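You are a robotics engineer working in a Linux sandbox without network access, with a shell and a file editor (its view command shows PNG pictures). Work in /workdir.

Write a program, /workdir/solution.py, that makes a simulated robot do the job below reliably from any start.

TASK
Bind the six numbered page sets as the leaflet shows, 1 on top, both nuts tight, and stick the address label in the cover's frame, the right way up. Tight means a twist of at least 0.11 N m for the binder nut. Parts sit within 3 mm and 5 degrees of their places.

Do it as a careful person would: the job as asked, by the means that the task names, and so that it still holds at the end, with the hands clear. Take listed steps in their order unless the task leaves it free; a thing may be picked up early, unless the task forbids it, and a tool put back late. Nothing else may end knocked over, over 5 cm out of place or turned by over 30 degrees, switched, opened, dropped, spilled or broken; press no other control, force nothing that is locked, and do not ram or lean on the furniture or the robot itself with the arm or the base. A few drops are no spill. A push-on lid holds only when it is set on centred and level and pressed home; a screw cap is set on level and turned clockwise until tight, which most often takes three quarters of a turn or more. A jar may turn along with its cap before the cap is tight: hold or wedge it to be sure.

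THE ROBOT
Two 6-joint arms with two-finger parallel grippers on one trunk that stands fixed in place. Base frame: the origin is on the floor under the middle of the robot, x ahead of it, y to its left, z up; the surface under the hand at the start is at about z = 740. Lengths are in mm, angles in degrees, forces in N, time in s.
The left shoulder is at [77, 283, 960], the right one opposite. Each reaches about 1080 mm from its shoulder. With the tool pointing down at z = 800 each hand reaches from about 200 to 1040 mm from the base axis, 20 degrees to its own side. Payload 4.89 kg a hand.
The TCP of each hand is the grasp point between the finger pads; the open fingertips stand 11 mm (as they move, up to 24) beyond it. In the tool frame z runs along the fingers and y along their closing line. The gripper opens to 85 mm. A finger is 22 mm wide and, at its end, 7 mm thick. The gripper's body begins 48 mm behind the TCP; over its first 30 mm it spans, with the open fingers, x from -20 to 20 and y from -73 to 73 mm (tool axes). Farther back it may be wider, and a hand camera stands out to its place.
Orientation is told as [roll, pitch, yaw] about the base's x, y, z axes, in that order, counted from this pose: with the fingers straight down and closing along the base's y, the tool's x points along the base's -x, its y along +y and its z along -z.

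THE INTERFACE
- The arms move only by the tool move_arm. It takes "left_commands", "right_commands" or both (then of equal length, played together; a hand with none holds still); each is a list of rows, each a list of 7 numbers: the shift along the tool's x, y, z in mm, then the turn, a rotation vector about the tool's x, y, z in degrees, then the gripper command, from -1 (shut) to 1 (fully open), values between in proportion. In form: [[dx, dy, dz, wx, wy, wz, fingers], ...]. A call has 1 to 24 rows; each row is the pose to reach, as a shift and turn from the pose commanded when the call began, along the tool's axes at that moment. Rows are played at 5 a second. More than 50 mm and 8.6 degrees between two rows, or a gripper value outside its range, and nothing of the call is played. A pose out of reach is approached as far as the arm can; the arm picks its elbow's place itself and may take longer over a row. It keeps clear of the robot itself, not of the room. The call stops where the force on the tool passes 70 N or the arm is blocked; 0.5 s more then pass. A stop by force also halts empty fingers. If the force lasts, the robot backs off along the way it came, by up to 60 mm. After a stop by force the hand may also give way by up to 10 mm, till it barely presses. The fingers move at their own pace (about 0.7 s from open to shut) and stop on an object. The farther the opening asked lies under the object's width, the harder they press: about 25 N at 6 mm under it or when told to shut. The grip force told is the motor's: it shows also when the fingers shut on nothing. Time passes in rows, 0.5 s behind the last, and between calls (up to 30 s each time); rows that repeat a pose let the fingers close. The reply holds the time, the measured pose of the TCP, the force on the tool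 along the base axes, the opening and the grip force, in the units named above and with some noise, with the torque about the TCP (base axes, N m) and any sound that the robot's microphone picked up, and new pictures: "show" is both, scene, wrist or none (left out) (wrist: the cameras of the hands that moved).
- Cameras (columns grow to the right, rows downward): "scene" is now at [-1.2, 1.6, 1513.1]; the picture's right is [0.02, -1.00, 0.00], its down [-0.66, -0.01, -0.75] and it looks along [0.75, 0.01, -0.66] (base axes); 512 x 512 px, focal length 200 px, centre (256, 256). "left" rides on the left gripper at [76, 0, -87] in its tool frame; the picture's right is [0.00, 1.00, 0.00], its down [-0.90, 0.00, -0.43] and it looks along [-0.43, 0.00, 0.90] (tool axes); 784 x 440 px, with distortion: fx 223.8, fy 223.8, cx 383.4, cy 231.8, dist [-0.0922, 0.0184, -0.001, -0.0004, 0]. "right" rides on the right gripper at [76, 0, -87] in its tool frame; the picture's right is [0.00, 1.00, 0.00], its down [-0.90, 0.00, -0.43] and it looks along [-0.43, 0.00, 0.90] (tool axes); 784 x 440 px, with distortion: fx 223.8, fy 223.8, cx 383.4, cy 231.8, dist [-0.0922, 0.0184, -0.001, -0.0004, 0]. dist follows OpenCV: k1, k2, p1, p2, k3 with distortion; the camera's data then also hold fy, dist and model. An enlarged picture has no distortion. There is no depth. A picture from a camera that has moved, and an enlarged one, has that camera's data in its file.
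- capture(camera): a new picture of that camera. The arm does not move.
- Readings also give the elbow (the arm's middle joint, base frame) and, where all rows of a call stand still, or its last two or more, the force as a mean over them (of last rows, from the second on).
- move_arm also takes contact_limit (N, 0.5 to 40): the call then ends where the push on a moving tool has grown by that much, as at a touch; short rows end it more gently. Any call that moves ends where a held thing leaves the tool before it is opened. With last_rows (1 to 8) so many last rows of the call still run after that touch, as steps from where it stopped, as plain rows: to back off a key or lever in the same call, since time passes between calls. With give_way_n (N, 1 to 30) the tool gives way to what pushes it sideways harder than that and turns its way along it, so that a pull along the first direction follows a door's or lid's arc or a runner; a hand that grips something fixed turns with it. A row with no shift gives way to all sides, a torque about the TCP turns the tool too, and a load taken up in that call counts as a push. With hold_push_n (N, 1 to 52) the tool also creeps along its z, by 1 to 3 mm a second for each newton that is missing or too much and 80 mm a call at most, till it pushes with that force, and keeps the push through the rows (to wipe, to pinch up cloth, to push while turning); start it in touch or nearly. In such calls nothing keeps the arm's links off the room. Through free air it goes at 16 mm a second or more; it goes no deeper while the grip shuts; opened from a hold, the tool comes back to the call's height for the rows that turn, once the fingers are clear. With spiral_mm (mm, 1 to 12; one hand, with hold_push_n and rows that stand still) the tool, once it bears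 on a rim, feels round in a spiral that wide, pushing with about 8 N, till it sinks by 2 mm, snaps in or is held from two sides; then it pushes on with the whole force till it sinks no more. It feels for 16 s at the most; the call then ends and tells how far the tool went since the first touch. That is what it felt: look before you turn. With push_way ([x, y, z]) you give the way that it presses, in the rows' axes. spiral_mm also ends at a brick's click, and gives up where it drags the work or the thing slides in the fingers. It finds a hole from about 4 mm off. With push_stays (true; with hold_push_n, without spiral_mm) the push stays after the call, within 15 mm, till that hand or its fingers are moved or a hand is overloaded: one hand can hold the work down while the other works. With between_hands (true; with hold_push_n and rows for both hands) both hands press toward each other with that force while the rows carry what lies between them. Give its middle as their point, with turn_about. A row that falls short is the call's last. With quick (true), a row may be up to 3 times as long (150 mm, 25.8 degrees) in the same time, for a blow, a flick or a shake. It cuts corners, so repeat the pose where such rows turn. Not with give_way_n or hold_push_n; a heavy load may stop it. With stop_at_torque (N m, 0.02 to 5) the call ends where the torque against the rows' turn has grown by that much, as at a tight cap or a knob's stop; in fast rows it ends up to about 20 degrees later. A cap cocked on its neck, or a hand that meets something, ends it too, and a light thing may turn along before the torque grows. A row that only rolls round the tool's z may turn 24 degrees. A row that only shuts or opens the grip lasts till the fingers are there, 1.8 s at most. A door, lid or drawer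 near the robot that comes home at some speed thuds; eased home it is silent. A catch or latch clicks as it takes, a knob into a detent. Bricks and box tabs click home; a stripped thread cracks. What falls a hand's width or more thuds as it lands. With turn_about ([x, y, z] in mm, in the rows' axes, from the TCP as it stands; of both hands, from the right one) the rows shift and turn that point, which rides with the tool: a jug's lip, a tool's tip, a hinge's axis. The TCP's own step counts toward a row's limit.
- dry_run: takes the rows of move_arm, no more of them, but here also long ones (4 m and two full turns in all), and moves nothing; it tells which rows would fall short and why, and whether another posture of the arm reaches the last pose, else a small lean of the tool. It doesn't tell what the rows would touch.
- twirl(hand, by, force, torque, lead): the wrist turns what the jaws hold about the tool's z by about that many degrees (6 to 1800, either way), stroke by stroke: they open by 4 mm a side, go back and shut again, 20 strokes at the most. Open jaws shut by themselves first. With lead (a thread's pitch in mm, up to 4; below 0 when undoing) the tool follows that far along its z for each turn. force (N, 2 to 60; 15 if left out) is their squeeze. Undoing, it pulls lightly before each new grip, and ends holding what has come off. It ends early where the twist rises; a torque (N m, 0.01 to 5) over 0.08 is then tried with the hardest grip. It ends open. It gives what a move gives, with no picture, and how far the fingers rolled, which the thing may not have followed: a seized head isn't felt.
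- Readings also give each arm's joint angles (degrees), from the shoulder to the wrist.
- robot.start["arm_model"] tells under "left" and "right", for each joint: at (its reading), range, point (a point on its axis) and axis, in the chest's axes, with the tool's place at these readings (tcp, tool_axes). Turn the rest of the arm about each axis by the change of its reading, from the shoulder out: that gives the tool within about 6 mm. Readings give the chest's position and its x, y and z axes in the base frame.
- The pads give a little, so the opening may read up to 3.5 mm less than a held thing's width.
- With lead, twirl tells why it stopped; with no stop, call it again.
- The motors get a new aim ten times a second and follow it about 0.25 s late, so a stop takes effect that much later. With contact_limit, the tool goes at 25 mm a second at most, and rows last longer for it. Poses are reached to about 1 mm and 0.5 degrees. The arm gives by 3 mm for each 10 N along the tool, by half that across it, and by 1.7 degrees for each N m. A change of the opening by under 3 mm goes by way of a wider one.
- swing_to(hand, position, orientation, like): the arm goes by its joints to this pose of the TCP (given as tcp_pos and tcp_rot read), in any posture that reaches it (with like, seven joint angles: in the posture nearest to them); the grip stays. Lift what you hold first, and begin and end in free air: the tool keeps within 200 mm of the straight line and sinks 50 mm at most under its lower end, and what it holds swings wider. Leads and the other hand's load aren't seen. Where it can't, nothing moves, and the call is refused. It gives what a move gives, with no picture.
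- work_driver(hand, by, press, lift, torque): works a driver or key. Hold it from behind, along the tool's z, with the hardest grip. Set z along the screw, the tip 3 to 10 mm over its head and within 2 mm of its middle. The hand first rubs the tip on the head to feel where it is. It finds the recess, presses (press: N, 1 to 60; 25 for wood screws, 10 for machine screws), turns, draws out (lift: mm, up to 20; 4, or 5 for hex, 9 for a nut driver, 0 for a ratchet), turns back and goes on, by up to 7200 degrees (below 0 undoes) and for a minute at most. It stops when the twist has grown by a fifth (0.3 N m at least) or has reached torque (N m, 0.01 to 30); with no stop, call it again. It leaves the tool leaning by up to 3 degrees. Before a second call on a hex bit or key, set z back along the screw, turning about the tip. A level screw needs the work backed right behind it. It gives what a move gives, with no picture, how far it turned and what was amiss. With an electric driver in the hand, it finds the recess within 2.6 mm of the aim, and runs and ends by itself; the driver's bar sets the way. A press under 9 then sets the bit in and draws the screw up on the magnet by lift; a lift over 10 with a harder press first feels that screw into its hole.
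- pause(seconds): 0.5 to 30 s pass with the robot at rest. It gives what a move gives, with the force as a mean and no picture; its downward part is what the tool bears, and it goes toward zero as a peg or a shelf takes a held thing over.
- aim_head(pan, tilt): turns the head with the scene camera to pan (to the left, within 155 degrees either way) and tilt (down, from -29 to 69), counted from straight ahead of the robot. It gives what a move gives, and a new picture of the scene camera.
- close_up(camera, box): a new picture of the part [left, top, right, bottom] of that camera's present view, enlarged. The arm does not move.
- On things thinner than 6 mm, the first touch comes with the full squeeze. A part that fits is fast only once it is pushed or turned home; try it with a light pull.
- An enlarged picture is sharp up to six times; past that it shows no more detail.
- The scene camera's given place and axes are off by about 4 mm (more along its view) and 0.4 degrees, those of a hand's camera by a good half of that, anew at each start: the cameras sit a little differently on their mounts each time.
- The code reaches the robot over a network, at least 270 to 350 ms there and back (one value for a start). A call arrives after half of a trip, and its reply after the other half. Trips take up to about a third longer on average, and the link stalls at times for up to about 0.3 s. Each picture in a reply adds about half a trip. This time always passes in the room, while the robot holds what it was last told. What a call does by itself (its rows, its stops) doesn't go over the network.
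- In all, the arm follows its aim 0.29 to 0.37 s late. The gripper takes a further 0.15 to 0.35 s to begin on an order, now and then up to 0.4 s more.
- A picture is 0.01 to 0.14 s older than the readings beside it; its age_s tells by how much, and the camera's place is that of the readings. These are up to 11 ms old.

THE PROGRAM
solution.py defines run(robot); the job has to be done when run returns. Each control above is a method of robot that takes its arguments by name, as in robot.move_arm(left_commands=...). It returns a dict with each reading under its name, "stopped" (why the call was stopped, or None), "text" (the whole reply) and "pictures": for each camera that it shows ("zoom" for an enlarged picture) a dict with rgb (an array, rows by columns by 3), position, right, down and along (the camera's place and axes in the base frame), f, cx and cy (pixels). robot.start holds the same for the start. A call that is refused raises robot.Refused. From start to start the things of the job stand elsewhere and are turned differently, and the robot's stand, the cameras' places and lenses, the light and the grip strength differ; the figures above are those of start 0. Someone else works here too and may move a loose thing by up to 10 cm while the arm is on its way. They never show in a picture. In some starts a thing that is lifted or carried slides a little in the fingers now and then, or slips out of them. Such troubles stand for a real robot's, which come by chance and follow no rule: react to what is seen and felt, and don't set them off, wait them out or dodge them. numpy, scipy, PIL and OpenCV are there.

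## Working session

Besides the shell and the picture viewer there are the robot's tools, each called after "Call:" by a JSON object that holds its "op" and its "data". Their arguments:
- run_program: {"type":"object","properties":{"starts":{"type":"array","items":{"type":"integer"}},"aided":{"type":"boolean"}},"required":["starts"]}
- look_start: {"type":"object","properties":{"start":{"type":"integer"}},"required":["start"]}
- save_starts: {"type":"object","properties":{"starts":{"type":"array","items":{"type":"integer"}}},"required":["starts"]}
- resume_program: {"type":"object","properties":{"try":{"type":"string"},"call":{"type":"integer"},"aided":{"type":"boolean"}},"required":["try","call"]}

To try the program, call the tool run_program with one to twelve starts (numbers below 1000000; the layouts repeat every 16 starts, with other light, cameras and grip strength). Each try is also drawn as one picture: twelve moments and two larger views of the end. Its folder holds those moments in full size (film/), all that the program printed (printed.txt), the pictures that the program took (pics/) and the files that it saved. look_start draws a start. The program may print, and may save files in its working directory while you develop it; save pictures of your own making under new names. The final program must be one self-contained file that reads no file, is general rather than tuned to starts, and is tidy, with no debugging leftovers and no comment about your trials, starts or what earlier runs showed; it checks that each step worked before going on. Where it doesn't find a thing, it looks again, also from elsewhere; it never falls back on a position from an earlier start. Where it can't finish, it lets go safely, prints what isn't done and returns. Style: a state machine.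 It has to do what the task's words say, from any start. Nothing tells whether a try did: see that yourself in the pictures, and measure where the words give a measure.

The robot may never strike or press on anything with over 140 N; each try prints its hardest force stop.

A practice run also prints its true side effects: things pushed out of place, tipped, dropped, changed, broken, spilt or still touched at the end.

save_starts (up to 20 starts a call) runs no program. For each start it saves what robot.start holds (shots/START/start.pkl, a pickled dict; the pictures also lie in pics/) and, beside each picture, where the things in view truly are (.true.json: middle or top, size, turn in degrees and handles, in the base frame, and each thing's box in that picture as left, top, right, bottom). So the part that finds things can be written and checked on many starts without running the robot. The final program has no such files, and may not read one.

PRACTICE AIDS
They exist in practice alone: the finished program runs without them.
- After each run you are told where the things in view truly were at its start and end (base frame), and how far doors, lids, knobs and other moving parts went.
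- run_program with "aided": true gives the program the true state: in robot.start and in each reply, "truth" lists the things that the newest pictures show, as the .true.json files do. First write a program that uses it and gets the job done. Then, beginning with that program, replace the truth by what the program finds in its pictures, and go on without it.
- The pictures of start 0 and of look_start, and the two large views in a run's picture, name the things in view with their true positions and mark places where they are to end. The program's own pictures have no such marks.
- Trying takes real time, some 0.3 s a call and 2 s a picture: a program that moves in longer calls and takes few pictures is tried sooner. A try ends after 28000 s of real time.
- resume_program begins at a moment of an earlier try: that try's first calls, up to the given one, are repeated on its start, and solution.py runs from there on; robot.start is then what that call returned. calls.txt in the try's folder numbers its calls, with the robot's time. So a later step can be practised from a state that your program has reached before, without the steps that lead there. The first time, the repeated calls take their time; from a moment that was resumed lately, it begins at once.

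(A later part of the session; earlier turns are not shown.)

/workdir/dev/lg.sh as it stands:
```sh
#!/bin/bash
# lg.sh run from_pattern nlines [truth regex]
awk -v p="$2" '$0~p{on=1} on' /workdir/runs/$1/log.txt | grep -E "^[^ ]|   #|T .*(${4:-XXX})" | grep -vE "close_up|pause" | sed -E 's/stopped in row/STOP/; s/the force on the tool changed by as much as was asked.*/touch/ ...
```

```bash
cd /workdir; W=180 dev/lg.sh 037_start12 '== peel_label' 75 'address'
```

```text
== peel_label after call 456
457 1001.5 l 16 [562.0 420.4 1219.2] [0.1 -0.1 -0.1] F [-0.7 -0.3 -0.2] T [0.01 0.03 0.0] w 38.5 
   # candidate 0.763 [ 881.56 -252.96  816.  ] 0.0
462 1008.2 r 13 [852.9 -258.1 920.9] [-14.8 0.0 101.4] F [0.4 0.7 0.2] T [0.01 0.0 0.02] w 85.2 
   # label 0.795 0.603 [ 876.27 -252.91  816.  ] 1.0
467 1015.2 r 7 [767.0 -301.6 916.4] [-66.8 0.1 90.9] F [0.0 0.1 0.1] T [-0.01 -0.01 -0.01] w 24.2 
468 1016.7 r 2 [782.4 -300.7 871.7] [-66.9 0.1 90.9] F [0.2 0.7 0.4] T [-0.05 -0.02 -0.02] w 24.2 
   # label again 1.361 [ 0.02 -0.13  0.  ] 0.0
471 1020.4 r 2 [792.8 -299.5 826.8] [-67.0 0.1 90.9] F [0.1 -0.8 -0.1] T [-0.04 -0.02 -0.03] w 24.2 
472 1023.5 r 10 [838.1 -299.8 826.4] [-66.9 0.1 90.9] F [-0.4 0.0 0.6] T [0.01 -0.04 -0.02] w 24.2 
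473 1025.3 r 2 [838.1 -299.9 826.8] [-67.0 0.0 90.9] F [1.6 -0.4 1.0] T [-0.01 -0.04 -0.04] w 0.3 
      T address label (876.0 -253.0 820.0) -89.0 0 [815.0 825.0]
474 1029.9 r 17 [838.1 -300.1 897.0] [-66.7 0.0 91.4] F [0.3 0.5 0.3] T [0.02 0.01 0.02] w 0.3 
      T address label (871.0 -253.0 874.0) -84.0 31 [851.0 896.0]
== lay_label after call 474
475 1035.4 l 22 [761.8 65.0 927.7] [9.1 15.3 -175.7] F [-0.6 0.8 0.0] T [-0.01 0.0 -0.03] w 84.9 
      T address label (871.0 -253.0 874.0) -83.0 32 [851.0 897.0]
   # frame 0.908 [0.81 3.19 0.  ] -2.0
478 1040.8 r 10 [751.6 8.8 873.6] [-72.0 0.0 88.1] F [0.7 -0.5 0.3] T [0.0 0.0 -0.02] w 0.3 
      T address label (789.0 53.0 853.0) -87.0 27 [832.0 874.0]
479 1043.1 r 6 [752.3 8.4 837.3] [-72.0 0.0 88.2] F [-1.0 0.2 0.0] T [0.01 -0.02 -0.03] w 0.3 
      T address label (794.0 54.0 827.0) -92.0 11 [819.0 835.0]
   # print 1.217 [-0.4   2.26  1.5 ] 0.5
482 1047.9 r 1 [751.4 7.5 837.6] [-72.0 0.0 87.7] F [0.2 0.1 -0.1] T [0.01 0.0 0.02] w 0.3 
      T address label (793.0 53.0 827.0) -92.0 12 [819.0 835.0]
      T address label (793.0 53.0 827.0) -92.0 11 [819.0 835.0]
   # print 1.216 [-1.05  1.08  1.5 ] -0.5
485 1054.6 l 10 [796.9 69.6 860.8] [12.0 0.0 -116.9] F [0.1 0.1 -0.8] T [0.03 0.01 -0.01] w 0.2 
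486 1057.2 l 8 [796.5 70.6 845.6] [12.0 -0.1 -116.9] F [0.9 -1.0 1.4] T [0.0 -0.03 0.01] w 0.2 STOP 8 (left hand): touch
      T address label (794.0 52.0 827.0) -92.0 15 [819.0 835.0]
487 1059.4 l 6 [796.8 70.5 845.3] [12.1 -0.1 -117.0] F [-1.7 0.9 6.0] T [-0.07 0.03 -0.05] w 0.2 
      T address label (794.0 52.0 827.0) -92.0 14 [819.0 835.0]
488 1061.5 r 2 [751.7 7.4 837.5] [-72.0 0.1 87.6] F [1.9 -0.1 2.6] T [-0.02 -0.01 0.03] w 3.5 
      T address label (794.0 52.0 828.0) -92.0 6 [819.0 837.0]
489 1064.4 r 9 [727.3 8.5 845.3] [-72.0 0.1 87.6] F [0.1 1.0 0.3] T [0.02 -0.03 0.03] w 5.2 
      T address label (792.0 50.0 820.0) -98.0 0 [819.0 820.0]
490 1066.4 r 5 [642.6 -107.6 930.7] [-72.0 0.0 87.7] F [0.4 -0.6 -0.6] T [0.03 -0.02 0.02] w 5.2 
== press_label after call 490
491 1068.4 l 4 [773.5 70.9 843.4] [12.3 0.0 -116.4] F [2.3 -0.6 4.7] T [0.0 -0.07 0.01] w 0.2 
      T address label (792.0 50.0 819.0) -98.0 0 [819.0 820.0]
492 1071.9 l 12 [822.9 68.5 843.5] [11.9 -0.1 -116.5] F [-3.4 0.1 4.5] T [0.03 0.08 -0.01] w 0.2 
493 1074.1 l 6 [773.0 52.4 843.4] [12.1 0.0 -116.4] F [-0.8 -1.0 1.7] T [-0.01 0.0 0.01] w 0.2 
494 1077.6 l 12 [822.4 50.4 843.5] [11.7 -0.1 -116.9] F [-3.6 0.8 3.8] T [0.0 0.04 0.02] w 0.2 
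      T address label (792.0 50.0 819.0) -97.0 0 [819.0 820.0]
495 1079.8 l 6 [772.2 31.1 843.7] [12.3 0.2 -116.8] F [0.7 0.0 3.4] T [0.04 -0.02 -0.02] w 0.2 
496 1083.3 l 12 [821.3 29.8 843.3] [12.0 -0.1 -116.4] F [-3.6 -0.4 5.6] T [0.06 0.1 0.01] w 0.2 
      T address label (793.0 49.0 819.0) -97.0 0 [819.0 820.0]
497 1085.6 l 6 [771.6 11.6 843.5] [12.3 0.5 -116.8] F [-0.1 0.3 2.0] T [-0.01 -0.04 0.02] w 0.2 
498 1089.0 l 12 [820.0 9.6 843.1] [11.9 0.1 -117.0] F [-3.1 0.0 5.7] T [-0.02 0.09 -0.05] w 0.2 
499 1091.8 l 9 [773.7 90.4 843.8] [12.2 0.2 -116.4] F [0.6 -1.4 1.2] T [-0.01 -0.01 -0.02] w 0.2 
500 1095.3 l 12 [823.6 89.1 843.3] [12.0 0.0 -116.5] F [-2.3 -0.1 4.8] T [0.02 0.1 0.04] w 0.2 
501 1096.9 l 3 [797.0 86.2 911.8] [12.2 0.1 -116.4] F [-0.2 0.1 -0.5] T [-0.02 0.01 -0.02] w 0.2 
== inspect after call 501
502 1099.6 l 8 [761.3 63.4 926.5] [9.2 15.6 -175.6] F [-0.9 -0.5 -0.3] T [0.0 -0.04 0.01] w 84.9 
   # frame 0.874 [2.44 2.08 0.  ] -1.0
   # end 1.161 [-1.77 -1.23  0.3 ] -6.0
!! SETBACK inspect the label does not lie in the middle of the frame
== recover after call 504
506 1107.4 l 9 [749.4 70.3 1039.0] [9.3 15.5 -175.6] F [-0.9 0.1 0.1] T [-0.02 -0.02 0.02] w 84.9 
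507 1110.1 r 8 [601.3 -106.7 1015.3] [-71.9 0.1 87.6] F [-0.7 0.1 0.5] T [-0.01 0.01 -0.02] w 5.2 
== press_label after call 507
508 1114.3 l 16 [774.4 69.9 843.8] [12.0 -0.1 -116.8] F [0.0 0.1 0.7] T [-0.03 0.01 0.0] w 0.2 
509 1117.8 l 12 [823.4 68.7 843.5] [11.8 -0.1 -116.8] F [-3.2 -0.7 5.4] T [0.0 0.09 0.0] w 0.2 
      T address label (794.0 49.0 819.0) -97.0 0 [819.0 820.0]
510 1120.1 l 6 [774.3 50.8 843.4] [12.0 0.0 -116.8] F [-0.4 0.2 2.1] T [0.0 -0.02 0.04] w 0.2 
511 1123.5 l 12 [823.8 48.9 843.2] [12.2 0.1 -116.8] F [-3.5 -1.6 6.0] T [-0.07 0.09 -0.02] w 0.2 
512 1125.8 l 6 [773.4 30.6 843.7] [12.0 0.0 -116.3] F [0.7 -0.2 1.5] T [-0.02 -0.01 0.01] w 0.2 
513 1129.3 l 12 [823.1 29.3 843.4] [11.8 -0.1 -116.3] F [-3.7 0.1 6.5] T [0.0 0.1 -0.02] w 0.2 
      T address label (794.0 49.0 819.0) -96.0 0 [819.0 820.0]
514 1131.7 l 6 [773.1 10.8 843.7] [12.3 0.1 -116.8] F [0.2 -0.2 2.1] T [0.02 -0.04 -0.01] w 0.2 
515 1135.1 l 12 [822.6 10.1 843.1] [12.1 0.0 -116.8] F [-3.9 0.2 6.4] T [0.0 0.09 -0.03] w 0.2 
516 1137.9 l 9 [774.2 89.1 843.8] [12.3 0.1 -116.8] F [-1.0 -0.6 1.7] T [-0.02 0.0 -0.03] w 0.2 
517 1141.4 l 12 [824.7 87.7 843.4] [12.0 0.0 -116.8] F [-2.5 0.0 4.3] T [0.0 0.04 0.01] w 0.2 
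518 1143.1 l 3 [798.2 85.1 911.4] [12.2 0.1 -116.8] F [-0.1 0.2 0.1] T [0.02 0.01 0.04] w 0.2 
== inspect after call 518
```

```bash
cd /workdir; ls; cat mk.sh; wc -l src/*.py; cat dev/ed.py
```

```text
dev
mk.sh
pics
runs
shots
solution.py
src
start0
#!/bin/bash
# mk.sh [run_folder call]  -> dev build, optionally resuming
cd /workdir; cat src/a_base.py src/b_vision.py src/c_rig.py src/d_job.py src/z_dev.py > solution.py
if [ -n "$1" ]; then L=$(grep "^$2 " runs/$1/states.txt | tail -1 | cut -d' ' -f2-); echo "RESUME = ($2, $L)" >> solution.py; fi
python3 -c "import ast;ast.parse(open('/workdir/solution.py').read())"
  239 src/a_base.py
  283 src/b_vision.py
  208 src/c_rig.py
  726 src/d_job.py
   58 src/z_dev.py
 1514 total
def sub(p,pairs):
    p='/workdir/src/'+p
    s=open(p).read()
    for a,b in pairs:
        if isinstance(a,tuple):
            assert s.count(a[0])==1,(p,a,s.count(a[0]))
            i=s.index(a[0]); j=s.index(a[1],i) if a[1] else len(s); s=s[:i]+b+s[j:]
        else:
            assert s.count(a)==1,(p,a,s.count(a)); s=s.replace(a,b)
    open(p,'w').write(s)
```

```bash
cd /workdir; cat src/a_base.py
```

```text
"""Bind six numbered page sets in a post binder and stick the address label on its cover.

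Lengths are in mm, angles in degrees, forces in N and torques in N m, all in the base frame.
"""
import itertools
import math
from collections import Counter, namedtuple

import cv2
import numpy as np
from scipy.optimize import least_squares
from scipy.spatial.transform import Rotation

X, Y, Z = np.eye(3)
LEFT, RIGHT = "left", "right"

# The robot.
SHOULDER = {LEFT: np.array([60.0, 420.0, 960.0]), RIGHT: np.array([60.0, -420.0, 960.0])}
WRIST_ASIDE = {LEFT: -134.0, RIGHT: 134.0}
ARM_LENGTH = 817.0
ARM_FOLDED = 290.0
SPIN_LIMIT = 171.0
FINGERS_DOWN = np.diag([-1.0, 1.0, -1.0])
FINGERTIP = 23.5                    # beyond the TCP, with the fingers nearly shut
CAMERA_AT = np.array([76.0, 0.0, -87.0])
CAMERA_AXES = np.array([[0.0, -0.9026, -0.4305], [1.0, 0.0, 0.0], [0.0, -0.4305, 0.9026]])
WATCHING = (-150, 240, 30)          # spin, distance and least tilt of a hand that watches the posts

# Heights at the workplace, and the parts' sizes.
TABLE = 740.0
TABLE_EDGE = 272.0                  # in front of the posts
BACK_COVER = 802.0
POST_RIM = 834.3                    # where a post's rounded tip begins
POST_TOP = 836.0
POST_BEHIND = 62.0                  # from the binder's middle
POST_ASIDE = 40.0
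SHEET_THICK = 2.45
SHEET_DEPTH = 148.0
HOLE_INSET = 12.0
COVER_TOP = 819.3
FRAME_AHEAD = 78.0                  # from the posts
SLOT_PITCH, SLOT_RISE, FIRST_SLOT_TOP = 34.0, 4.0, 896.0
TAB_HEIGHT = 18.0
BAR_THICK, BAR_WIDTH = 9.0, 18.0
NUT_THICK, NUT_WIDTH = 13.0, 24.0
NUT_START = 833.0                   # a nut's underside where the thread begins
THREAD_PITCH = 0.8
LABEL_ON_FEEDER = 816.0
TIGHT = 0.125                       # a little over the 0.11 asked for

# The sheets in the leaflet's order. Colours are the log ratios red/green and blue/green
# and the log brightness over the table's.
Sheet = namedtuple("Sheet", "name tab_aside colour")
SHEETS = (
    Sheet("page set 6", -87.5, (0.20, 0.27, 0.55)),
    Sheet("page set 5", -52.5, (-0.21, 0.20, 0.55)),
    Sheet("page set 4", -17.5, (-0.22, -0.32, 0.45)),
    Sheet("page set 3", 17.5, (0.10, -0.63, 0.45)),
    Sheet("page set 2", 52.5, (0.31, -0.53, 0.40)),
    Sheet("page set 1", 87.5, (0.52, -0.11, 0.25)),
    Sheet("front cover", None, (-0.20, 0.27, -0.45)),
)


class Setback(Exception):
    """A step did not work out."""


# ---------------------------------------------------------------- geometry

def vec(*values):
    return np.array(values, float)


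def norm(vector):
    return float(np.linalg.norm(vector))


def turn(axis, degrees):
    return Rotation.from_rotvec(axis * math.radians(degrees)).as_matrix()


def turn_vector(matrix):
    return np.degrees(Rotation.from_matrix(matrix).as_rotvec())


def bearing(vector):
    return math.degrees(math.atan2(vector[1], vector[0]))


def polyline(corners, step=20.0):
    return [point for a, b in zip(corners, corners[1:]) for point in np.linspace(a, b, int(norm(b - a) / step) + 2)]


class Pose(namedtuple("Pose", "p R")):
    """A position and the three axes, as columns, of a hand or a thing."""

    def __matmul__(self, other):
        return Pose(self.p + self.R @ other.p, self.R @ other.R)

    def inverse(self):
        return Pose(-self.R.T @ self.p, self.R.T)

    def at(self, *local):
        return self.p + self.R @ local

    def moved(self, shift):
        return Pose(self.p + shift, self.R)

    def toward(self, goal, share):
        return Pose(self.p + share * (goal.p - self.p), self.R @ turn(turn_vector(self.R.T @ goal.R), share))

    def at_height(self, z):
        return self.moved((z - self.p[2]) * Z)

    @property
    def yaw(self):
        return bearing(self.R[:, 0])


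def level(x=0.0, y=0.0, z=0.0, yaw=0.0):
    return Pose(vec(x, y, z), turn(Z, yaw))


def tool_axes(heading, tilt, spin):
    """Fingers tilted from straight down toward heading; spin 0 puts the camera on the underside."""
    return turn(Z, heading) @ turn(Y, -tilt) @ turn(Z, spin) @ FINGERS_DOWN


def other(hand):
    return LEFT if hand == RIGHT else RIGHT


def outward(hand, point):
    return bearing(point - SHOULDER[hand])


def posture(hand, pose):
    """The reach that the arm has to spare at a pose, its last joint's angle and where its forearm ends."""
    wrist = pose.at(0, 0, -242) - SHOULDER[hand]
    aside = WRIST_ASIDE[hand]
    swing = math.atan2(wrist[1], wrist[0]) - math.asin(aside / max(norm(wrist[:2]), 200))
    across = vec(-math.sin(swing), math.cos(swing), 0)
    link = np.cross(across, pose.R[:, 2])
    link /= norm(link)
    forearm = wrist + 100 * link - aside * across
    return ARM_LENGTH - norm(forearm), -bearing(pose.R.T @ link), SHOULDER[hand] + forearm


def reachable(hand, pose, spare=4.0):
    reach, spin, _ = posture(hand, pose)
    return spare <= reach <= ARM_LENGTH - ARM_FOLDED and abs(spin) <= SPIN_LIMIT


def within_reach(hand, pose):
    """The pose, drawn toward the shoulder as far as the arm needs."""
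    inward = -turn(Z, outward(hand, pose.p)) @ X
    for _ in range(4):
        pose = pose.moved(inward * max(0.0, 10 - posture(hand, pose)[0]))
    return pose


def between(hand, start, end, step=45.0):
    """Rows from start to end, going the way round that the last joint allows."""
    spin_a, spin_b = posture(hand, start)[1], posture(hand, end)[1]
    unspun = start.R @ turn(Z, -spin_a)
    swing = turn_vector(unspun.T @ end.R @ turn(Z, -spin_b))
    angle = norm(swing + (spin_b - spin_a) * Z)
    count = max(1, math.ceil(norm(end.p - start.p) / step), math.ceil(angle / 8.3))
    return [Pose(start.p + (end.p - start.p) * t,
                 unspun @ turn(swing, t) @ turn(Z, spin_a + (spin_b - spin_a) * t))
            for t in np.arange(1, count + 1) / count]


def route(hand, start, ways, step=45.0):
    return [row for a, b in zip([start, *ways], ways) for row in between(hand, a, b, step)]


def hand_spheres(opening):
    """The hand's shape as rows of x, y, z and radius in the tool frame."""
    pad = opening / 2
    knuckle = vec(pad + 25, -27 - pad ** 2 / 140)
    elbow = vec(55.5 + pad / 4, -63.5 - pad / 2)
    finger = [(x, pad + 4, z, 4) for x in (-7, 7) for z in (19, 8, -3)]
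    finger += [(x, y, z, 7) for x in (-7, 7) for y, z in ((pad + 9, -16), knuckle, (knuckle + elbow) / 2, elbow)]
    finger.append((0, 22, -62, 22))
    body = [(0, 0, z, 42) for z in range(-105, -280, -35)] + [(81, 0, -97, 31), (48, 0, -110, 22)]
    return np.array(finger + [(x, -y, z, r) for x, y, z, r in finger] + body, float)


class Box(namedtuple("Box", "pose half")):
    """An obstacle."""

    def gap(self, centres, radii):
        beyond = np.abs((centres - self.pose.p) @ self.pose.R) - self.half
        distance = np.linalg.norm(beyond.clip(0), axis=1) + beyond.max(axis=1).clip(None, 0)
        return float((distance - radii).min())


def block(pose, back, front, aside, top, bottom=TABLE):
    """An upright obstacle, measured from a pose."""
    middle = (pose @ level((back + front) / 2)).at_height((bottom + top) / 2)
    return Box(middle, vec((back - front) / 2, aside, (top - bottom) / 2))


def clearance(poses, spheres, boxes):
    """The smallest gap between a hand at these poses and the obstacles or the table."""
    centres = np.vstack([pose.p + spheres[:, :3] @ pose.R.T for pose in poses])
    radii = np.tile(spheres[:, 3], len(poses))
    over_table = (centres[:, 2] - radii - TABLE)[radii > 10].min(initial=99)
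    return min([over_table] + [box.gap(centres, radii) for box in boxes])


def pinch(tilt, spin):
    """The hand's pose for holding a flat part, counted from the middle of the part's underside."""
    axes = tool_axes(0, tilt, spin)
    tip = vec(min(6, tilt / 4), 0, 1.8 + 11 * math.sin(math.radians(tilt)))
    return Pose(tip - FINGERTIP * axes[:, 2], axes)


def label_grip(tilt):
    """The hand's pose for holding the label by its near right corner, counted from the label's middle."""
    axes = tool_axes(0, tilt, 90)
    return Pose(vec(-11.3, -45.5, -0.7) - 30 * axes[:, 2], axes)


def pressing(point, axes):
    """The hand's pose with the lowest edge of its shut fingertips at a point."""
    lowest = -np.sign(axes[2].round(2)) * (11, 7, 0) + FINGERTIP * Z
    return Pose(point - axes @ lowest, axes)


def corridor(hand, pose, way=Z):
    """Poses that lead from a grasp into free air: first along a way, then up."""
    out = pose.moved(55 * way / way[2])
    higher = [within_reach(hand, out.at_height(pose.p[2] + rise)) for rise in (105, 150)]
    return [pose, pose.moved(20 * way), within_reach(hand, out), *higher]
```

```bash
cd /workdir; cat src/c_rig.py
```

```text
# ---------------------------------------------------------------- arms and cameras

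class Rig:
    """The robot's controls in terms of poses, with what is known to stand in the way."""

    def __init__(self, robot):
        self.robot = robot
        self.now = robot.start
        self.lens = dict(robot.start["pictures"])
        self.table = {camera: table_colour(log_colours(data)) for camera, data in self.lens.items()}
        self.mount = {LEFT: level(), RIGHT: level()}
        self.head_shift = np.zeros(3)   # what the head camera's given place is off by
        self.opening = {LEFT: 85.0, RIGHT: 85.0}
        self.aim = {hand: self.pose(hand) for hand in (LEFT, RIGHT)}    # the commanded poses
        self.obstacles = {}

    def call(self, control, **arguments):
        try:
            self.now = {**self.now, **getattr(self.robot, control)(**arguments)}
        except self.robot.Refused as refusal:
            raise Setback(f"{control} was refused: {refusal}") from refusal
        return self.now

    def pose(self, hand):
        axes = Rotation.from_euler("xyz", self.now[hand + "_tcp_rot"], degrees=True).as_matrix()
        return Pose(vec(*self.now[hand + "_tcp_pos"]), axes @ FINGERS_DOWN)

    def width(self, hand):
        return self.now[hand + "_width"]

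    def force(self, hand):
        return vec(*self.now[hand + "_contact_force"])

    def torque(self, hand, about):
        lever = (self.pose(hand).p - about) / 1000
        return vec(*self.now[hand + "_ft_torque"]) + np.cross(lever, self.force(hand))

    def play(self, hand, poses, **options):
        """Pass through poses that are a row apart. Returns why the arm stopped early, or None."""
        for first in range(0, len(poses), 24):
            batch = poses[first:first + 24]
            steps = [self.aim[hand].inverse() @ pose for pose in batch]
            rows = [[float(v) for v in (*step.p, *turn_vector(step.R), self.opening[hand] / 42.5 - 1)]
                    for step in steps]
            stopped = self.call("move_arm", **{hand + "_commands": rows}, **options)["stopped"]
            if stopped or "hold_push_n" in options:
                self.aim[hand] = self.pose(hand)
            else:
                self.track(hand, batch[-1])
            if stopped:
                return stopped
            if norm(self.pose(hand).p - batch[-1].p) > 15:
                raise Setback(f"the {hand} arm fell short")
        return None

    def track(self, hand, goal):
        """Keep the commanded pose true to the measured one, unless a load bends the arm."""
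        bent = norm(self.force(hand)) > 3.5
        self.aim[hand] = goal.toward(self.pose(hand), 0 if bent else 0.3 if self.arrived(hand, goal) else 1)

    def arrived(self, hand, goal):
        miss = goal.inverse() @ self.pose(hand)
        return norm(miss.p) < 2.5 and norm(turn_vector(miss.R)) < 1.2

    def follow(self, hand, poses, **options):
        """Pass through poses where nothing should stop the arm."""
        stopped = self.play(hand, poses, **options)
        if stopped:
            raise Setback(stopped)

    def move(self, hand, *ways, step=45.0, rest=0):
        self.follow(hand, route(hand, self.aim[hand], ways, step) + [ways[-1]] * rest)

    def shift(self, hand, by, **options):
        self.move(hand, self.aim[hand].moved(by), **options)

    def touch(self, hand, goal, limit, step=3.0):
        """Move gently toward a goal until something is met. Returns the way left then, else None."""
        start = self.aim[hand]
        if not self.play(hand, route(hand, start, [goal], step), contact_limit=limit):
            return None
        way = goal.p - start.p
        share = (self.pose(hand).p - start.p) @ way / (way @ way)
        self.aim[hand] = start.toward(goal, share)
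        return (1 - share) * norm(way)

    def lower(self, hand, depth, limit, step=3.0):
        return self.touch(hand, self.aim[hand].moved(-depth * Z), limit, step)

    def settle(self, hand, goal, point):
        """Go to a pose in free air, making up for the arm's sideways error at a point of the tool frame."""
        if self.touch(hand, goal, 4, step=5) is not None:
            raise Setback("the part in hand met something")
        for _ in range(3):
            error = (goal.at(*point) - self.pose(hand).at(*point)) * (1, 1, 0)
            if norm(error) < 0.55 or norm(self.force(hand)) > 3.5:
                break
            self.shift(hand, error)
        NOTE("settled", goal.at(*point) - self.pose(hand).at(*point))

    def pushing(self, hand, force):
        """The options for a call in which the hand keeps pushing straight down."""
        return {"hold_push_n": force, "push_way": [float(v) for v in -self.aim[hand].R[2]]}

    def wipe(self, hand, ways, force):
        """Slide the hand along a surface that it presses on."""
        rows = [self.aim[hand]] * 3 + route(hand, self.aim[hand], ways, 6)
        for first in range(0, len(rows), 24):
            batch = [row.at_height(self.aim[hand].p[2]) for row in rows[first:first + 24]]
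            self.follow(hand, batch, **self.pushing(hand, force))

    def feel_for_hole(self, hand):
        self.play(hand, [self.aim[hand]] * 3, spiral_mm=4, **self.pushing(hand, 6))
        NOTE(self.now["text"][-400:])

    def fingers(self, hand, opening):
        self.opening[hand] = opening
        self.call("move_arm", **{hand + "_commands": [[0, 0, 0, 0, 0, 0, opening / 42.5 - 1]] * 2})
        return self.width(hand)

    def room(self, poses, opening, load=()):
        """The clearance of a hand at these poses; load holds spheres for what it carries."""
        return clearance(poses, np.vstack([hand_spheres(opening), *load]), self.obstacles.values())

    def in_sight(self, pose, point):
        """Whether the camera of a hand at this pose has a free view of a point."""
        line = np.array(polyline([pose.at(*CAMERA_AT), point], 8))
        return all(box.gap(line, 3) > 0 for box in self.obstacles.values())

    def travel(self, hand, goal, load=()):
        """Go to a pose by the simplest way that keeps clear of the obstacles."""
        start, home = self.aim[hand], self.home(hand)

        def raised(pose, height, back=0.0):
            return within_reach(hand, pose.at_height(max(pose.p[2], height)).moved(-back * X))

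        def spare(ways):
            return self.room(route(hand, start, ways, 30), self.opening[hand], load)

        choices = [[goal]] + [[raised(start, height, back), raised(goal, height, back), goal]
                              for height, back in ((930, 0), (1000, 60), (1080, 150))]
        choices.append([raised(start, 1080, 150), home, raised(goal, 1080, 150), goal])
        wanted = min(25, self.room([start, goal], self.opening[hand], load) - 2)
        ways = max(choices, key=lambda ways: min(wanted, spare(ways)))
        self.move(hand, *[within_reach(hand, row) for row in route(hand, start, ways, 40)[:-1]], goal)

    def home(self, hand):
        """Where a hand waits, out of the other's way and of the head camera's view."""
        return Pose(vec(560, SHOULDER[hand][1], 1220), tool_axes(0, 0, 0))

    def park(self, *hands):
        for hand in hands:
            if norm(self.pose(hand).p - self.home(hand).p) > 20:
                self.travel(hand, self.home(hand))

    def withdraw(self, hand):
        """Let go, and draw the hand back along its fingers and up into free air."""
        if self.pose(hand).p[2] < 940:
            if self.opening[hand] == 0 and self.width(hand) > 0.6:
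                self.fingers(hand, self.width(hand) + 12)
            start = self.aim[hand]
            back = within_reach(hand, start @ level(z=-45))
            self.move(hand, back, within_reach(hand, back.moved(70 * Z)), step=15)

    def viewpoint(self, hand, point, spin, distance, least_tilt):
        """A pose from which the hand's camera looks at a point."""
        sight = CAMERA_AXES @ vec(0, -0.087, 0.996)
        for farther, tilt in itertools.product((0, 40, 80, 160), range(least_tilt, 60, 3)):
            axes = tool_axes(outward(hand, point), tilt, spin)
            pose = Pose(point - axes @ (CAMERA_AT + (distance + farther) * sight), axes)
            if reachable(hand, pose, 15) and self.room([pose], 85) > 15:
                return pose
        return None

    def visit(self, hand, point, *view):
        """Bring a hand, open, to look at a point, with the other one out of the way. Returns whether it could."""
        pose = self.viewpoint(hand, point, *view)
        if pose:
            self.park(other(hand))
            self.opening[hand] = 85.0
            self.travel(hand, pose)
        return pose is not None

    def aim_head(self, pan, tilt):
        self.lens["scene"] = self.call("aim_head", pan=pan, tilt=tilt)["pictures"]["scene"]

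    def look(self, camera, point, radius):
        """An enlarged picture of what lies within a radius of a point."""
        lens = self.lens[camera]
        if camera == "scene":
            eye = Pose(vec(*lens["position"]), np.column_stack([lens["right"], lens["down"], lens["along"]]))
            eye = eye.moved(self.head_shift)
        else:
            self.call("pause", seconds=0.5)
            eye = self.pose(camera) @ Pose(CAMERA_AT, CAMERA_AXES) @ self.mount[camera]
        local = eye.inverse().at(*point)
        slope = local[:2] / local[2]
        k1, k2 = lens.get("dist", (0, 0))[:2]
        square = min(slope @ slope, 3.0)
        middle = vec(lens["cx"], lens["cy"]) + lens["f"] * slope * (1 + k1 * square + k2 * square ** 2)
        size = vec(*lens["rgb"].shape[1::-1])
        half = size * np.clip(lens["f"] * radius / local[2] / size[1], 1 / 12, 0.498)
        middle = middle.clip(half, size - half)
        box = [int(round(v)) for v in (*(middle - half), *(middle + half))]
        data = self.call("close_up", camera=camera, box=box)["pictures"]["zoom"]
        return Picture(data, eye, self.table[camera])
```

```bash
cd /workdir; sed -n 1,380p src/d_job.py
```

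```text
# ---------------------------------------------------------------- the job

# A loose part: how it is found, its sizes, where its holes are and its shape as spheres, both along its x axis.
Kind = namedtuple("Kind", "name shape turns thick width opening holes spheres")
CLAMP_BAR = Kind("clamp bar", BAR, 90, BAR_THICK, BAR_WIDTH, 30.0, (-POST_ASIDE, POST_ASIDE),
                 [(a, 0, 5, 9) for a in range(-66, 67, 22)])
BINDER_NUT = Kind("nut", NUT, 0, NUT_THICK, NUT_WIDTH, 38.0, (0,), [(0, 0, 7, 10)])

# A way to hold a part: the hand, its pose counted from the part, where it takes the part,
# and the heading at which it sets it on the binder.
Grasp = namedtuple("Grasp", "hand grip pick heading")


def nearer_hand(point):
    return min((RIGHT, LEFT), key=lambda hand: norm(point - SHOULDER[hand]))


def spheres_at(pose, kind):
    return np.array([(*pose.at(*sphere[:3]), sphere[3]) for sphere in kind.spheres])


def approach(hand, pose):
    """The corridor along the fingers."""
    return corridor(hand, pose, -pose.R[:, 2])


class Job:
    """The state machine. Each state does one step, checks it and returns the next state."""

    def __init__(self, robot):
        self.rig = Rig(robot)
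        self.posts = None           # midway between the posts' tips, x away from the robot
        self.rack = self.slots = None
        self.print = None           # the shape of the label's print
        self.frame = None           # the frame on the cover
        self.grasp = None           # how the part in hand is held
        self.calibrated = False
        self.sheets_on = 0
        self.bar_on = False
        self.nuts_on = self.nuts_tight = 0
        self.label_laid = self.label_on = False

    def run(self):
        state, setbacks = self.survey, Counter()
        while state:
            try:
                state = state()
            except Setback as setback:
                print(f"{state.__name__}: {setback}")
                step = tuple(self.undone())
                setbacks[step] += 1
                if state == self.finish:
                    break
                state = self.recover if setbacks[step] < 4 else self.finish
        undone = self.undone()
        print("Not done: " + ", ".join(undone) if undone else "The binder is bound and labelled.")

    def undone(self):
        steps = [sheet.name for sheet in SHEETS[self.sheets_on:]] + ["clamp bar"] * (not self.bar_on)
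        return steps + ["nut"] * (2 - self.nuts_tight) + ["label"] * (not self.label_on)

    def next_step(self):
        if not self.calibrated:
            return self.survey
        if self.sheets_on < len(SHEETS):
            return self.thread_sheet if self.grasp else self.pick_sheet
        if not self.bar_on:
            return self.set_bar if self.grasp else self.pick_bar
        if self.nuts_tight < self.nuts_on:
            return self.turn_nut
        if self.nuts_on < 2:
            return self.set_nut if self.grasp else self.pick_nut
        if not self.label_laid:
            return self.lay_label if self.grasp else self.peel_label
        return self.finish if self.label_on else self.press_label

    def recover(self):
        """Take stock of what is in hand, draw empty hands back and go on from there."""
        rig = self.rig
        rig.call("pause", seconds=1.0)
        if self.grasp and self.nuts_tight < 2 and rig.width(self.grasp.hand) < 0.9:
            print("The part has slipped out of the fingers.")
            self.grasp = None
        for hand in (LEFT, RIGHT):
            if not (self.grasp and self.grasp.hand == hand):
                rig.withdraw(hand)
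        return self.next_step()

    def finish(self):
        """Set down whatever is still in hand, and put both hands out of the way."""
        rig = self.rig
        if self.grasp:
            rig.lower(self.grasp.hand, rig.pose(self.grasp.hand).p[2] - TABLE, 4, step=5)
        for hand in (LEFT, RIGHT):
            rig.withdraw(hand)
        rig.park(LEFT, RIGHT)
        return None

    # ------------------------------------------------------------ finding things

    def overviews(self):
        """Groups of pictures of the table, with the point each one shows: from the head, then from the hands."""
        rig = self.rig
        rig.park(LEFT, RIGHT)
        points = [vec(860, y, 770) for y in (-500, -150, 200, 500)]
        yield [(rig.look("scene", point, 330), point) for point in points]
        middle = self.posts.p[1] if self.posts else 0.0
        for x, aside in ((980, -30), (900, -330), (700, -150), (900, 300), (700, 200), (780, -560)):
            point = vec(x, middle + aside, TABLE)
            hand = nearer_hand(point)
            if rig.visit(hand, point, -150, 400, 24):
                yield [(rig.look(hand, point, 260), point)]

    def candidates(self, shape, height, angles, least):
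        """Places on the table that look like a shape, the likeliest of each group of pictures first."""
        for group in self.overviews():
            hits = [hit for picture, point in group
                    for hit in find(picture, shape, level(*point[:2], height), (290, 250), angles, 3)]
            for hit in sorted(hits, key=lambda hit: -hit.score)[:4]:
                if hit.score > least:
                    NOTE("candidate", hit.score, hit.pose.p, hit.pose.yaw)
                    yield hit.pose

    def survey(self):
        rig = self.rig
        for hand in (LEFT, RIGHT):
            rig.move(hand, within_reach(hand, rig.aim[hand].at_height(1160)), rig.home(hand))
        rig.aim_head(0, 42)
        binder = next(self.candidates(BINDER, BACK_COVER, span(15, 1), 0.5), None)
        if not binder:
            raise Setback("the binder is not in sight")
        self.set_posts(binder.at_height(POST_RIM) @ level(POST_BEHIND))
        behind = (binder @ level(220)).at_height(TABLE)
        leaflet = find(rig.look("scene", behind.p, 420), LEAFLET, behind, (120, 220), span(30, 3))[0]
        if leaflet.score > 0.5:
            rig.obstacles["leaflet"] = Box(leaflet.pose @ Pose(vec(60, 0, 128), turn(Y, 20)), vec(15, 215, 145))
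        for side in (1, -1):
            around = binder @ level(-100, 310 * side)
            rack = find_rack(rig.look("scene", around.at(100, 0, 80), 300), around, (130, 170))
            if rack:
                self.set_rack(*rack)
                return self.calibrate
        raise Setback("the rack's tabs are not in sight")

    def set_posts(self, posts):
        self.posts = posts
        self.rig.obstacles.update(cradle=block(posts, 29, -90, 122, 808),
                                  stack=block(posts, 14, -154, 107, COVER_TOP + 1, 795),
                                  posts=block(posts, 12, -12, 54, 843))

    def set_rack(self, rack, slots):
        self.rack, self.slots = rack, slots
        full = self.sheets_on < len(SHEETS)
        self.rig.obstacles["rack"] = block(rack, 230, -30, 108 if full else 75, 936 if full else 815)

    def calibrate(self):
        """Learn how each hand's camera sits, and with it the exact places of the posts and the rack."""
        rig = self.rig
        from_head = self.posts.p
        self.calibrate_camera(LEFT)
        rig.head_shift = rig.head_shift + self.posts.p - from_head
        self.set_rack(self.rack.moved(self.posts.p - from_head), self.slots)
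        middle = self.rack.at_height(915).at(3 * SLOT_PITCH, 0, 0)
        rig.travel(LEFT, Pose(middle + self.rack.R @ vec(-170, 0, 165), tool_axes(self.rack.yaw, 10, 0)))
        rack = find_rack(rig.look(LEFT, middle, 130), self.rack, (45, 45))
        if not rack or rack[1] != self.slots:
            raise Setback("the head and the hand read the tabs differently")
        self.set_rack(*rack)
        self.calibrate_camera(RIGHT)
        self.calibrated = True
        return self.pick_sheet

    def calibrate_camera(self, hand):
        rig = self.rig
        rig.mount[hand] = level()
        sightings = []
        for view in ((90, 165, 15), (-90, 165, 15), WATCHING):
            if not rig.visit(hand, self.posts.p, *view):
                raise Setback("the posts are out of reach")
            picture = rig.look(hand, self.posts.p, 55 if sightings else 70)
            tips = find_post_tips(picture, self.posts, 12 if sightings else 25)
            if not tips:
                raise Setback("the posts are not in sight")
            sightings.append((picture.camera, tips))
            self.set_posts(pair_pose(*tips, Z))
        rig.mount[hand], posts = fit_mount(sightings, self.posts)
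        self.set_posts(posts)

    def follow_posts(self, picture):
        """The binder has some play in its cradle, so the posts are measured anew for each part."""
        tips = find_post_tips(picture, self.posts, 6)
        NOTE("posts", tips and pair_pose(*tips, Z).p - self.posts.p, tips and norm(tips[1] - tips[0]))
        if tips and abs(norm(tips[1] - tips[0]) - 2 * POST_ASIDE) < 1.5:
            self.set_posts(pair_pose(*tips, Z))

    # ------------------------------------------------------------ page sets and cover

    def over_posts(self, height, behind=0.0):
        """A sheet's pose with its holes at a height over the posts and its held edge raised."""
        return self.posts.at_height(height) @ Pose(behind * X, turn(Y, 13))

    def watch_posts(self):
        """Have the right hand look down on the posts."""
        rig = self.rig
        view = rig.viewpoint(RIGHT, self.posts.p, *WATCHING)
        if norm(view.p - rig.pose(RIGHT).p) > 25:
            rig.travel(RIGHT, view)

    def pick_sheet(self):
        rig = self.rig
        self.watch_posts()
        slot = self.slots[self.sheets_on]
        top = (self.rack @ level(slot * SLOT_PITCH - 2)).at_height(FIRST_SLOT_TOP + slot * SLOT_RISE)
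        standing = top @ Pose((HOLE_INSET - SHEET_DEPTH) * Z, turn(Y, 90))

        def lifted(shift, lean):
            foot = standing.at(HOLE_INSET, 0, 0) + top.R @ shift
            return Pose(foot, top.R @ turn(Y, 90 - lean)) @ level(-HOLE_INSET)

        for aslant in (0, 10, 20, 30):
            axes = turn(X, -aslant) @ tool_axes(0, 0, 90)
            pick = top @ Pose(-18.5 * Z - FINGERTIP * axes[:, 2], axes)
            if reachable(LEFT, lifted(20 * Z, 1.5) @ standing.inverse() @ pick, 8):
                break
        hovers = [top @ Pose(shift, turn(Y, -lean)) @ top.inverse() @ pick
                  for shift, lean in ((vec(-30, 0, 95), 18), (vec(0, 0, 42), 6))]
        rig.opening[LEFT] = 18.0
        rig.travel(LEFT, within_reach(LEFT, hovers[0]))
        rig.move(LEFT, hovers[1])
        if rig.touch(LEFT, pick, 8, step=15) is not None:
            raise Setback("the fingers met something over the rack")
        if not 0.9 < rig.fingers(LEFT, 0) < 4.5:
            raise Setback("no sheet is between the fingers")
        self.grasp = Grasp(LEFT, standing.inverse() @ rig.pose(LEFT), pick, self.posts.yaw)
        ways = [lifted(vec(*shift), lean) for shift, lean in (
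            ((0, 0, 20), 1.5), ((0, 0, 44), 4), ((6, 0, 80), 10), ((5, 0, 125), 25), ((0, 0, 185), 45))]
        ways += [self.posts.at_height(height) @ Pose(vec(x, y, 0), turn(Y, slope))
                 for x, y, height, slope in ((-175, 200, 970, 25), (-175, 60, 950, 14), (-130, 0, 875, 13))]
        ways.append(self.over_posts(852, -30))
        rig.move(LEFT, *[within_reach(LEFT, way @ self.grasp.grip) for way in ways])
        return self.thread_sheet

    def measure_sheet(self):
        """Hold the sheet just short of the posts, and see where both are. Returns the grip."""
        rig = self.rig
        hover = self.over_posts(850, -30) @ self.grasp.grip
        if norm(hover.p - rig.pose(LEFT).p) > 8:
            rig.move(LEFT, rig.aim[LEFT].at_height(hover.p[2]), hover, step=10)
        face = rig.pose(LEFT) @ self.grasp.grip.inverse() @ level(z=SHEET_THICK / 2)
        picture = rig.look(RIGHT, (face.p + self.posts.p) / 2, 65)
        self.follow_posts(picture)
        holes = find_holes(picture, face, 18, 10)
        if not holes:
            raise Setback("the sheet's holes are not in sight")
        NOTE("holes", holes.p - face.p, holes.yaw - face.yaw)
        self.grasp = self.grasp._replace(grip=(holes @ level(z=-SHEET_THICK / 2)).inverse() @ rig.pose(LEFT))
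        return self.grasp.grip

    def thread_sheet(self):
        rig = self.rig
        self.watch_posts()
        for offset in ((0, 0), (0, 0), (-1.3, 0), (1.3, 0), (0, 1.3), (0, -1.3)):
            grip = self.measure_sheet()
            rig.move(LEFT, self.over_posts(844, -12) @ grip)
            rig.settle(LEFT, self.over_posts(840.5) @ level(*offset) @ grip, grip.inverse().p)
            free = rig.torque(LEFT, rig.pose(LEFT).p)
            rig.shift(LEFT, -14 * Z, step=3, rest=2)
            if abs((rig.torque(LEFT, rig.pose(LEFT).p) - free) @ self.posts.R[:, 1]) < 0.15:
                break
        else:
            raise Setback("the holes do not go over the posts")
        low = self.over_posts(BACK_COVER + self.sheets_on * SHEET_THICK + 2.5)
        rig.shift(LEFT, (low.p[2] - 826.5) * Z, step=4)
        rig.fingers(LEFT, 10)
        self.grasp = None
        clear = low @ level(-50) @ grip
        rig.move(LEFT, clear, step=10)
        raised = self.posts.R @ turn(Y, 15) @ self.posts.R.T @ clear.R
        rig.move(LEFT, Pose(clear.p + self.posts.R @ vec(-90, 60, 100), raised))
        return self.check_sheet

    def check_sheet(self):
        sheet = SHEETS[self.sheets_on]
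        height = BACK_COVER + (self.sheets_on + 1) * SHEET_THICK
        place = (self.posts @ level(HOLE_INSET - SHEET_DEPTH / 2)).at_height(height)
        picture = self.rig.look(RIGHT, place.p, 125)
        hit = find(picture, lying(sheet), place, 15, span(6, 1))[0]
        NOTE("sheet", sheet.name, hit.score, hit.pose.p - place.p, hit.pose.yaw - place.yaw)
        if hit.score < 0.35 or norm(hit.pose.p - place.p) > 5:
            raise Setback(f"{sheet.name} does not lie in its place")
        self.follow_posts(picture)
        self.sheets_on += 1
        self.set_rack(self.rack, self.slots)
        return self.next_step()

    # ------------------------------------------------------------ picking loose parts

    def labels(self):
        """Places where the label may lie on its feeder, each taken as an obstacle in its turn."""
        for label in self.candidates(LABEL, LABEL_ON_FEEDER, span(60, 3), 0.6):
            self.set_feeder(label)
            yield label

    def set_feeder(self, label):
        self.rig.obstacles.update(feeder=block(label, 112, -14, 62, LABEL_ON_FEEDER), label=Box(label, vec(36, 52, 2)))

    def measure(self, kind, hand, guess, reach):
        """The exact pose of a part that lies within reach of a guess, or None."""
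        picture = self.rig.look(hand, guess.p, kind.shape.half[0] / 2 + reach + 10)
        top = guess.at_height(TABLE + kind.thick)
        rough = find(picture, kind.shape, top.moved(-2 * Z), reach, span(kind.turns, 3))[0]
        top = rough.pose.at_height(top.p[2])
        if kind is BINDER_NUT:
            hole = find(picture, NUT_HOLE, top, 6)[0]
            exact = hole.pose if hole.score > 0.45 else None
            NOTE("hole", hole.score)
        else:
            holes = find_holes(picture, top @ level(yaw=-90), 14, 5)
            exact = holes and holes @ level(yaw=90)
        NOTE(kind.name, rough.score, rough.pose.p, exact and exact.p, exact and exact.yaw)
        return exact.at_height(TABLE) if exact and rough.score > 1.0 else None

    def locate(self, kind):
        """Search the table for a part, and make sure of it with a close look."""
        for guess in self.candidates(kind.shape, TABLE + 0.7 * kind.thick, span(kind.turns, 3), 1.22):
            hand = nearer_hand(guess.p)
            for view in ((-150, 220, 27), (0, 220, 9)):
                part = self.rig.visit(hand, guess.p, *view) and self.measure(kind, hand, guess, 45)
                if part:
                    return part
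        raise Setback(f"the {kind.name} is not to be found")

    def seat(self, kind, heading):
        """Where the bar or the next nut is to be set on."""
        if kind is CLAMP_BAR:
            return level(*self.posts.p[:2], COVER_TOP, heading)
        return level(*self.posts.at(0, POST_ASIDE * (1 if self.nuts_tight else -1), 0)[:2], NUT_START, heading)

    def can_reach(self, hand, pose):
        """Whether the arm gets to a pose with its forearm clear of the table."""
        x, _, z = posture(hand, pose)[2]
        return reachable(hand, pose) and (z > TABLE + 80 or x < self.posts.p[0] - TABLE_EDGE - 80)

    def pinches(self, kind, part):
        """Ways to pinch a part, the handiest first: the hand, the grip, the part's pose and headings to set it on."""
        if kind is CLAMP_BAR:
            for tilt, hand, end in itertools.product((15, 5, 25, 35), (RIGHT, LEFT), (0, 180)):
                yield hand, pinch(tilt, 180), part @ level(yaw=end), self.posts.yaw + vec(90, -90)
            return
        choices = itertools.product((RIGHT, LEFT), (0, 10, 18, 25, 32, 40, 48, 56), (0, 180), span(165, 15))
        for hand, tilt, spin, aside in sorted(
                choices, key=lambda c: c[1] + abs(c[3]) / 10 + c[2] / 40 + 12 * (c[0] == LEFT)):
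            yield (hand, pinch(tilt, spin), level(*part.p, outward(hand, part.p) + aside),
                   outward(hand, self.seat(kind, 0).p) + vec(0, -25, 25))

    def plan_pick(self, kind, part):
        """The first pinch that the arm reaches with room to spare, else the roomiest; or None."""
        rig = self.rig
        best, best_room = None, 5.0
        for hand, grip, lying_at, headings in self.pinches(kind, part):
            ways = approach(hand, lying_at @ grip)
            headings = [heading for heading in headings
                        if all(reachable(hand, (self.seat(kind, heading) @ grip).moved(rise * Z)) for rise in (0, 28))]
            if (headings and all(self.can_reach(hand, way) for way in ways[:2])
                    and all(rig.in_sight(ways[2], part.at(hole, 0, kind.thick)) for hole in kind.holes)):
                rows = [ways[0], *route(hand, ways[0], ways[1:], 15)]
                room = min(rig.room(rows, kind.opening), rig.room(rows, 0, spheres_at(grip.inverse(), kind)) + 5)
                if room > best_room:
                    best, best_room = Grasp(hand, grip, ways[0], headings[0]), room
            if best_room > 10:
                break
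        return best

    def drag_paths(self, kind, part):
        """Shifts that slide a part into the open: back from the binder, along it, then any way."""
        spheres, boxes = spheres_at(level(), kind) * (1, 1, 1, 0.8), self.rig.obstacles.values()
        paths = [np.cumsum([0 * X, back * X, aside * Y, length * turn(Z, angle) @ X], axis=0)
                 for back, aside, length, angle in itertools.product(
                     (0, 55), span(320, 64), (70, 110, 150), range(0, 360, 20))]
        paths.sort(key=lambda path: np.linalg.norm(np.diff(path, axis=0), axis=1).sum()
```

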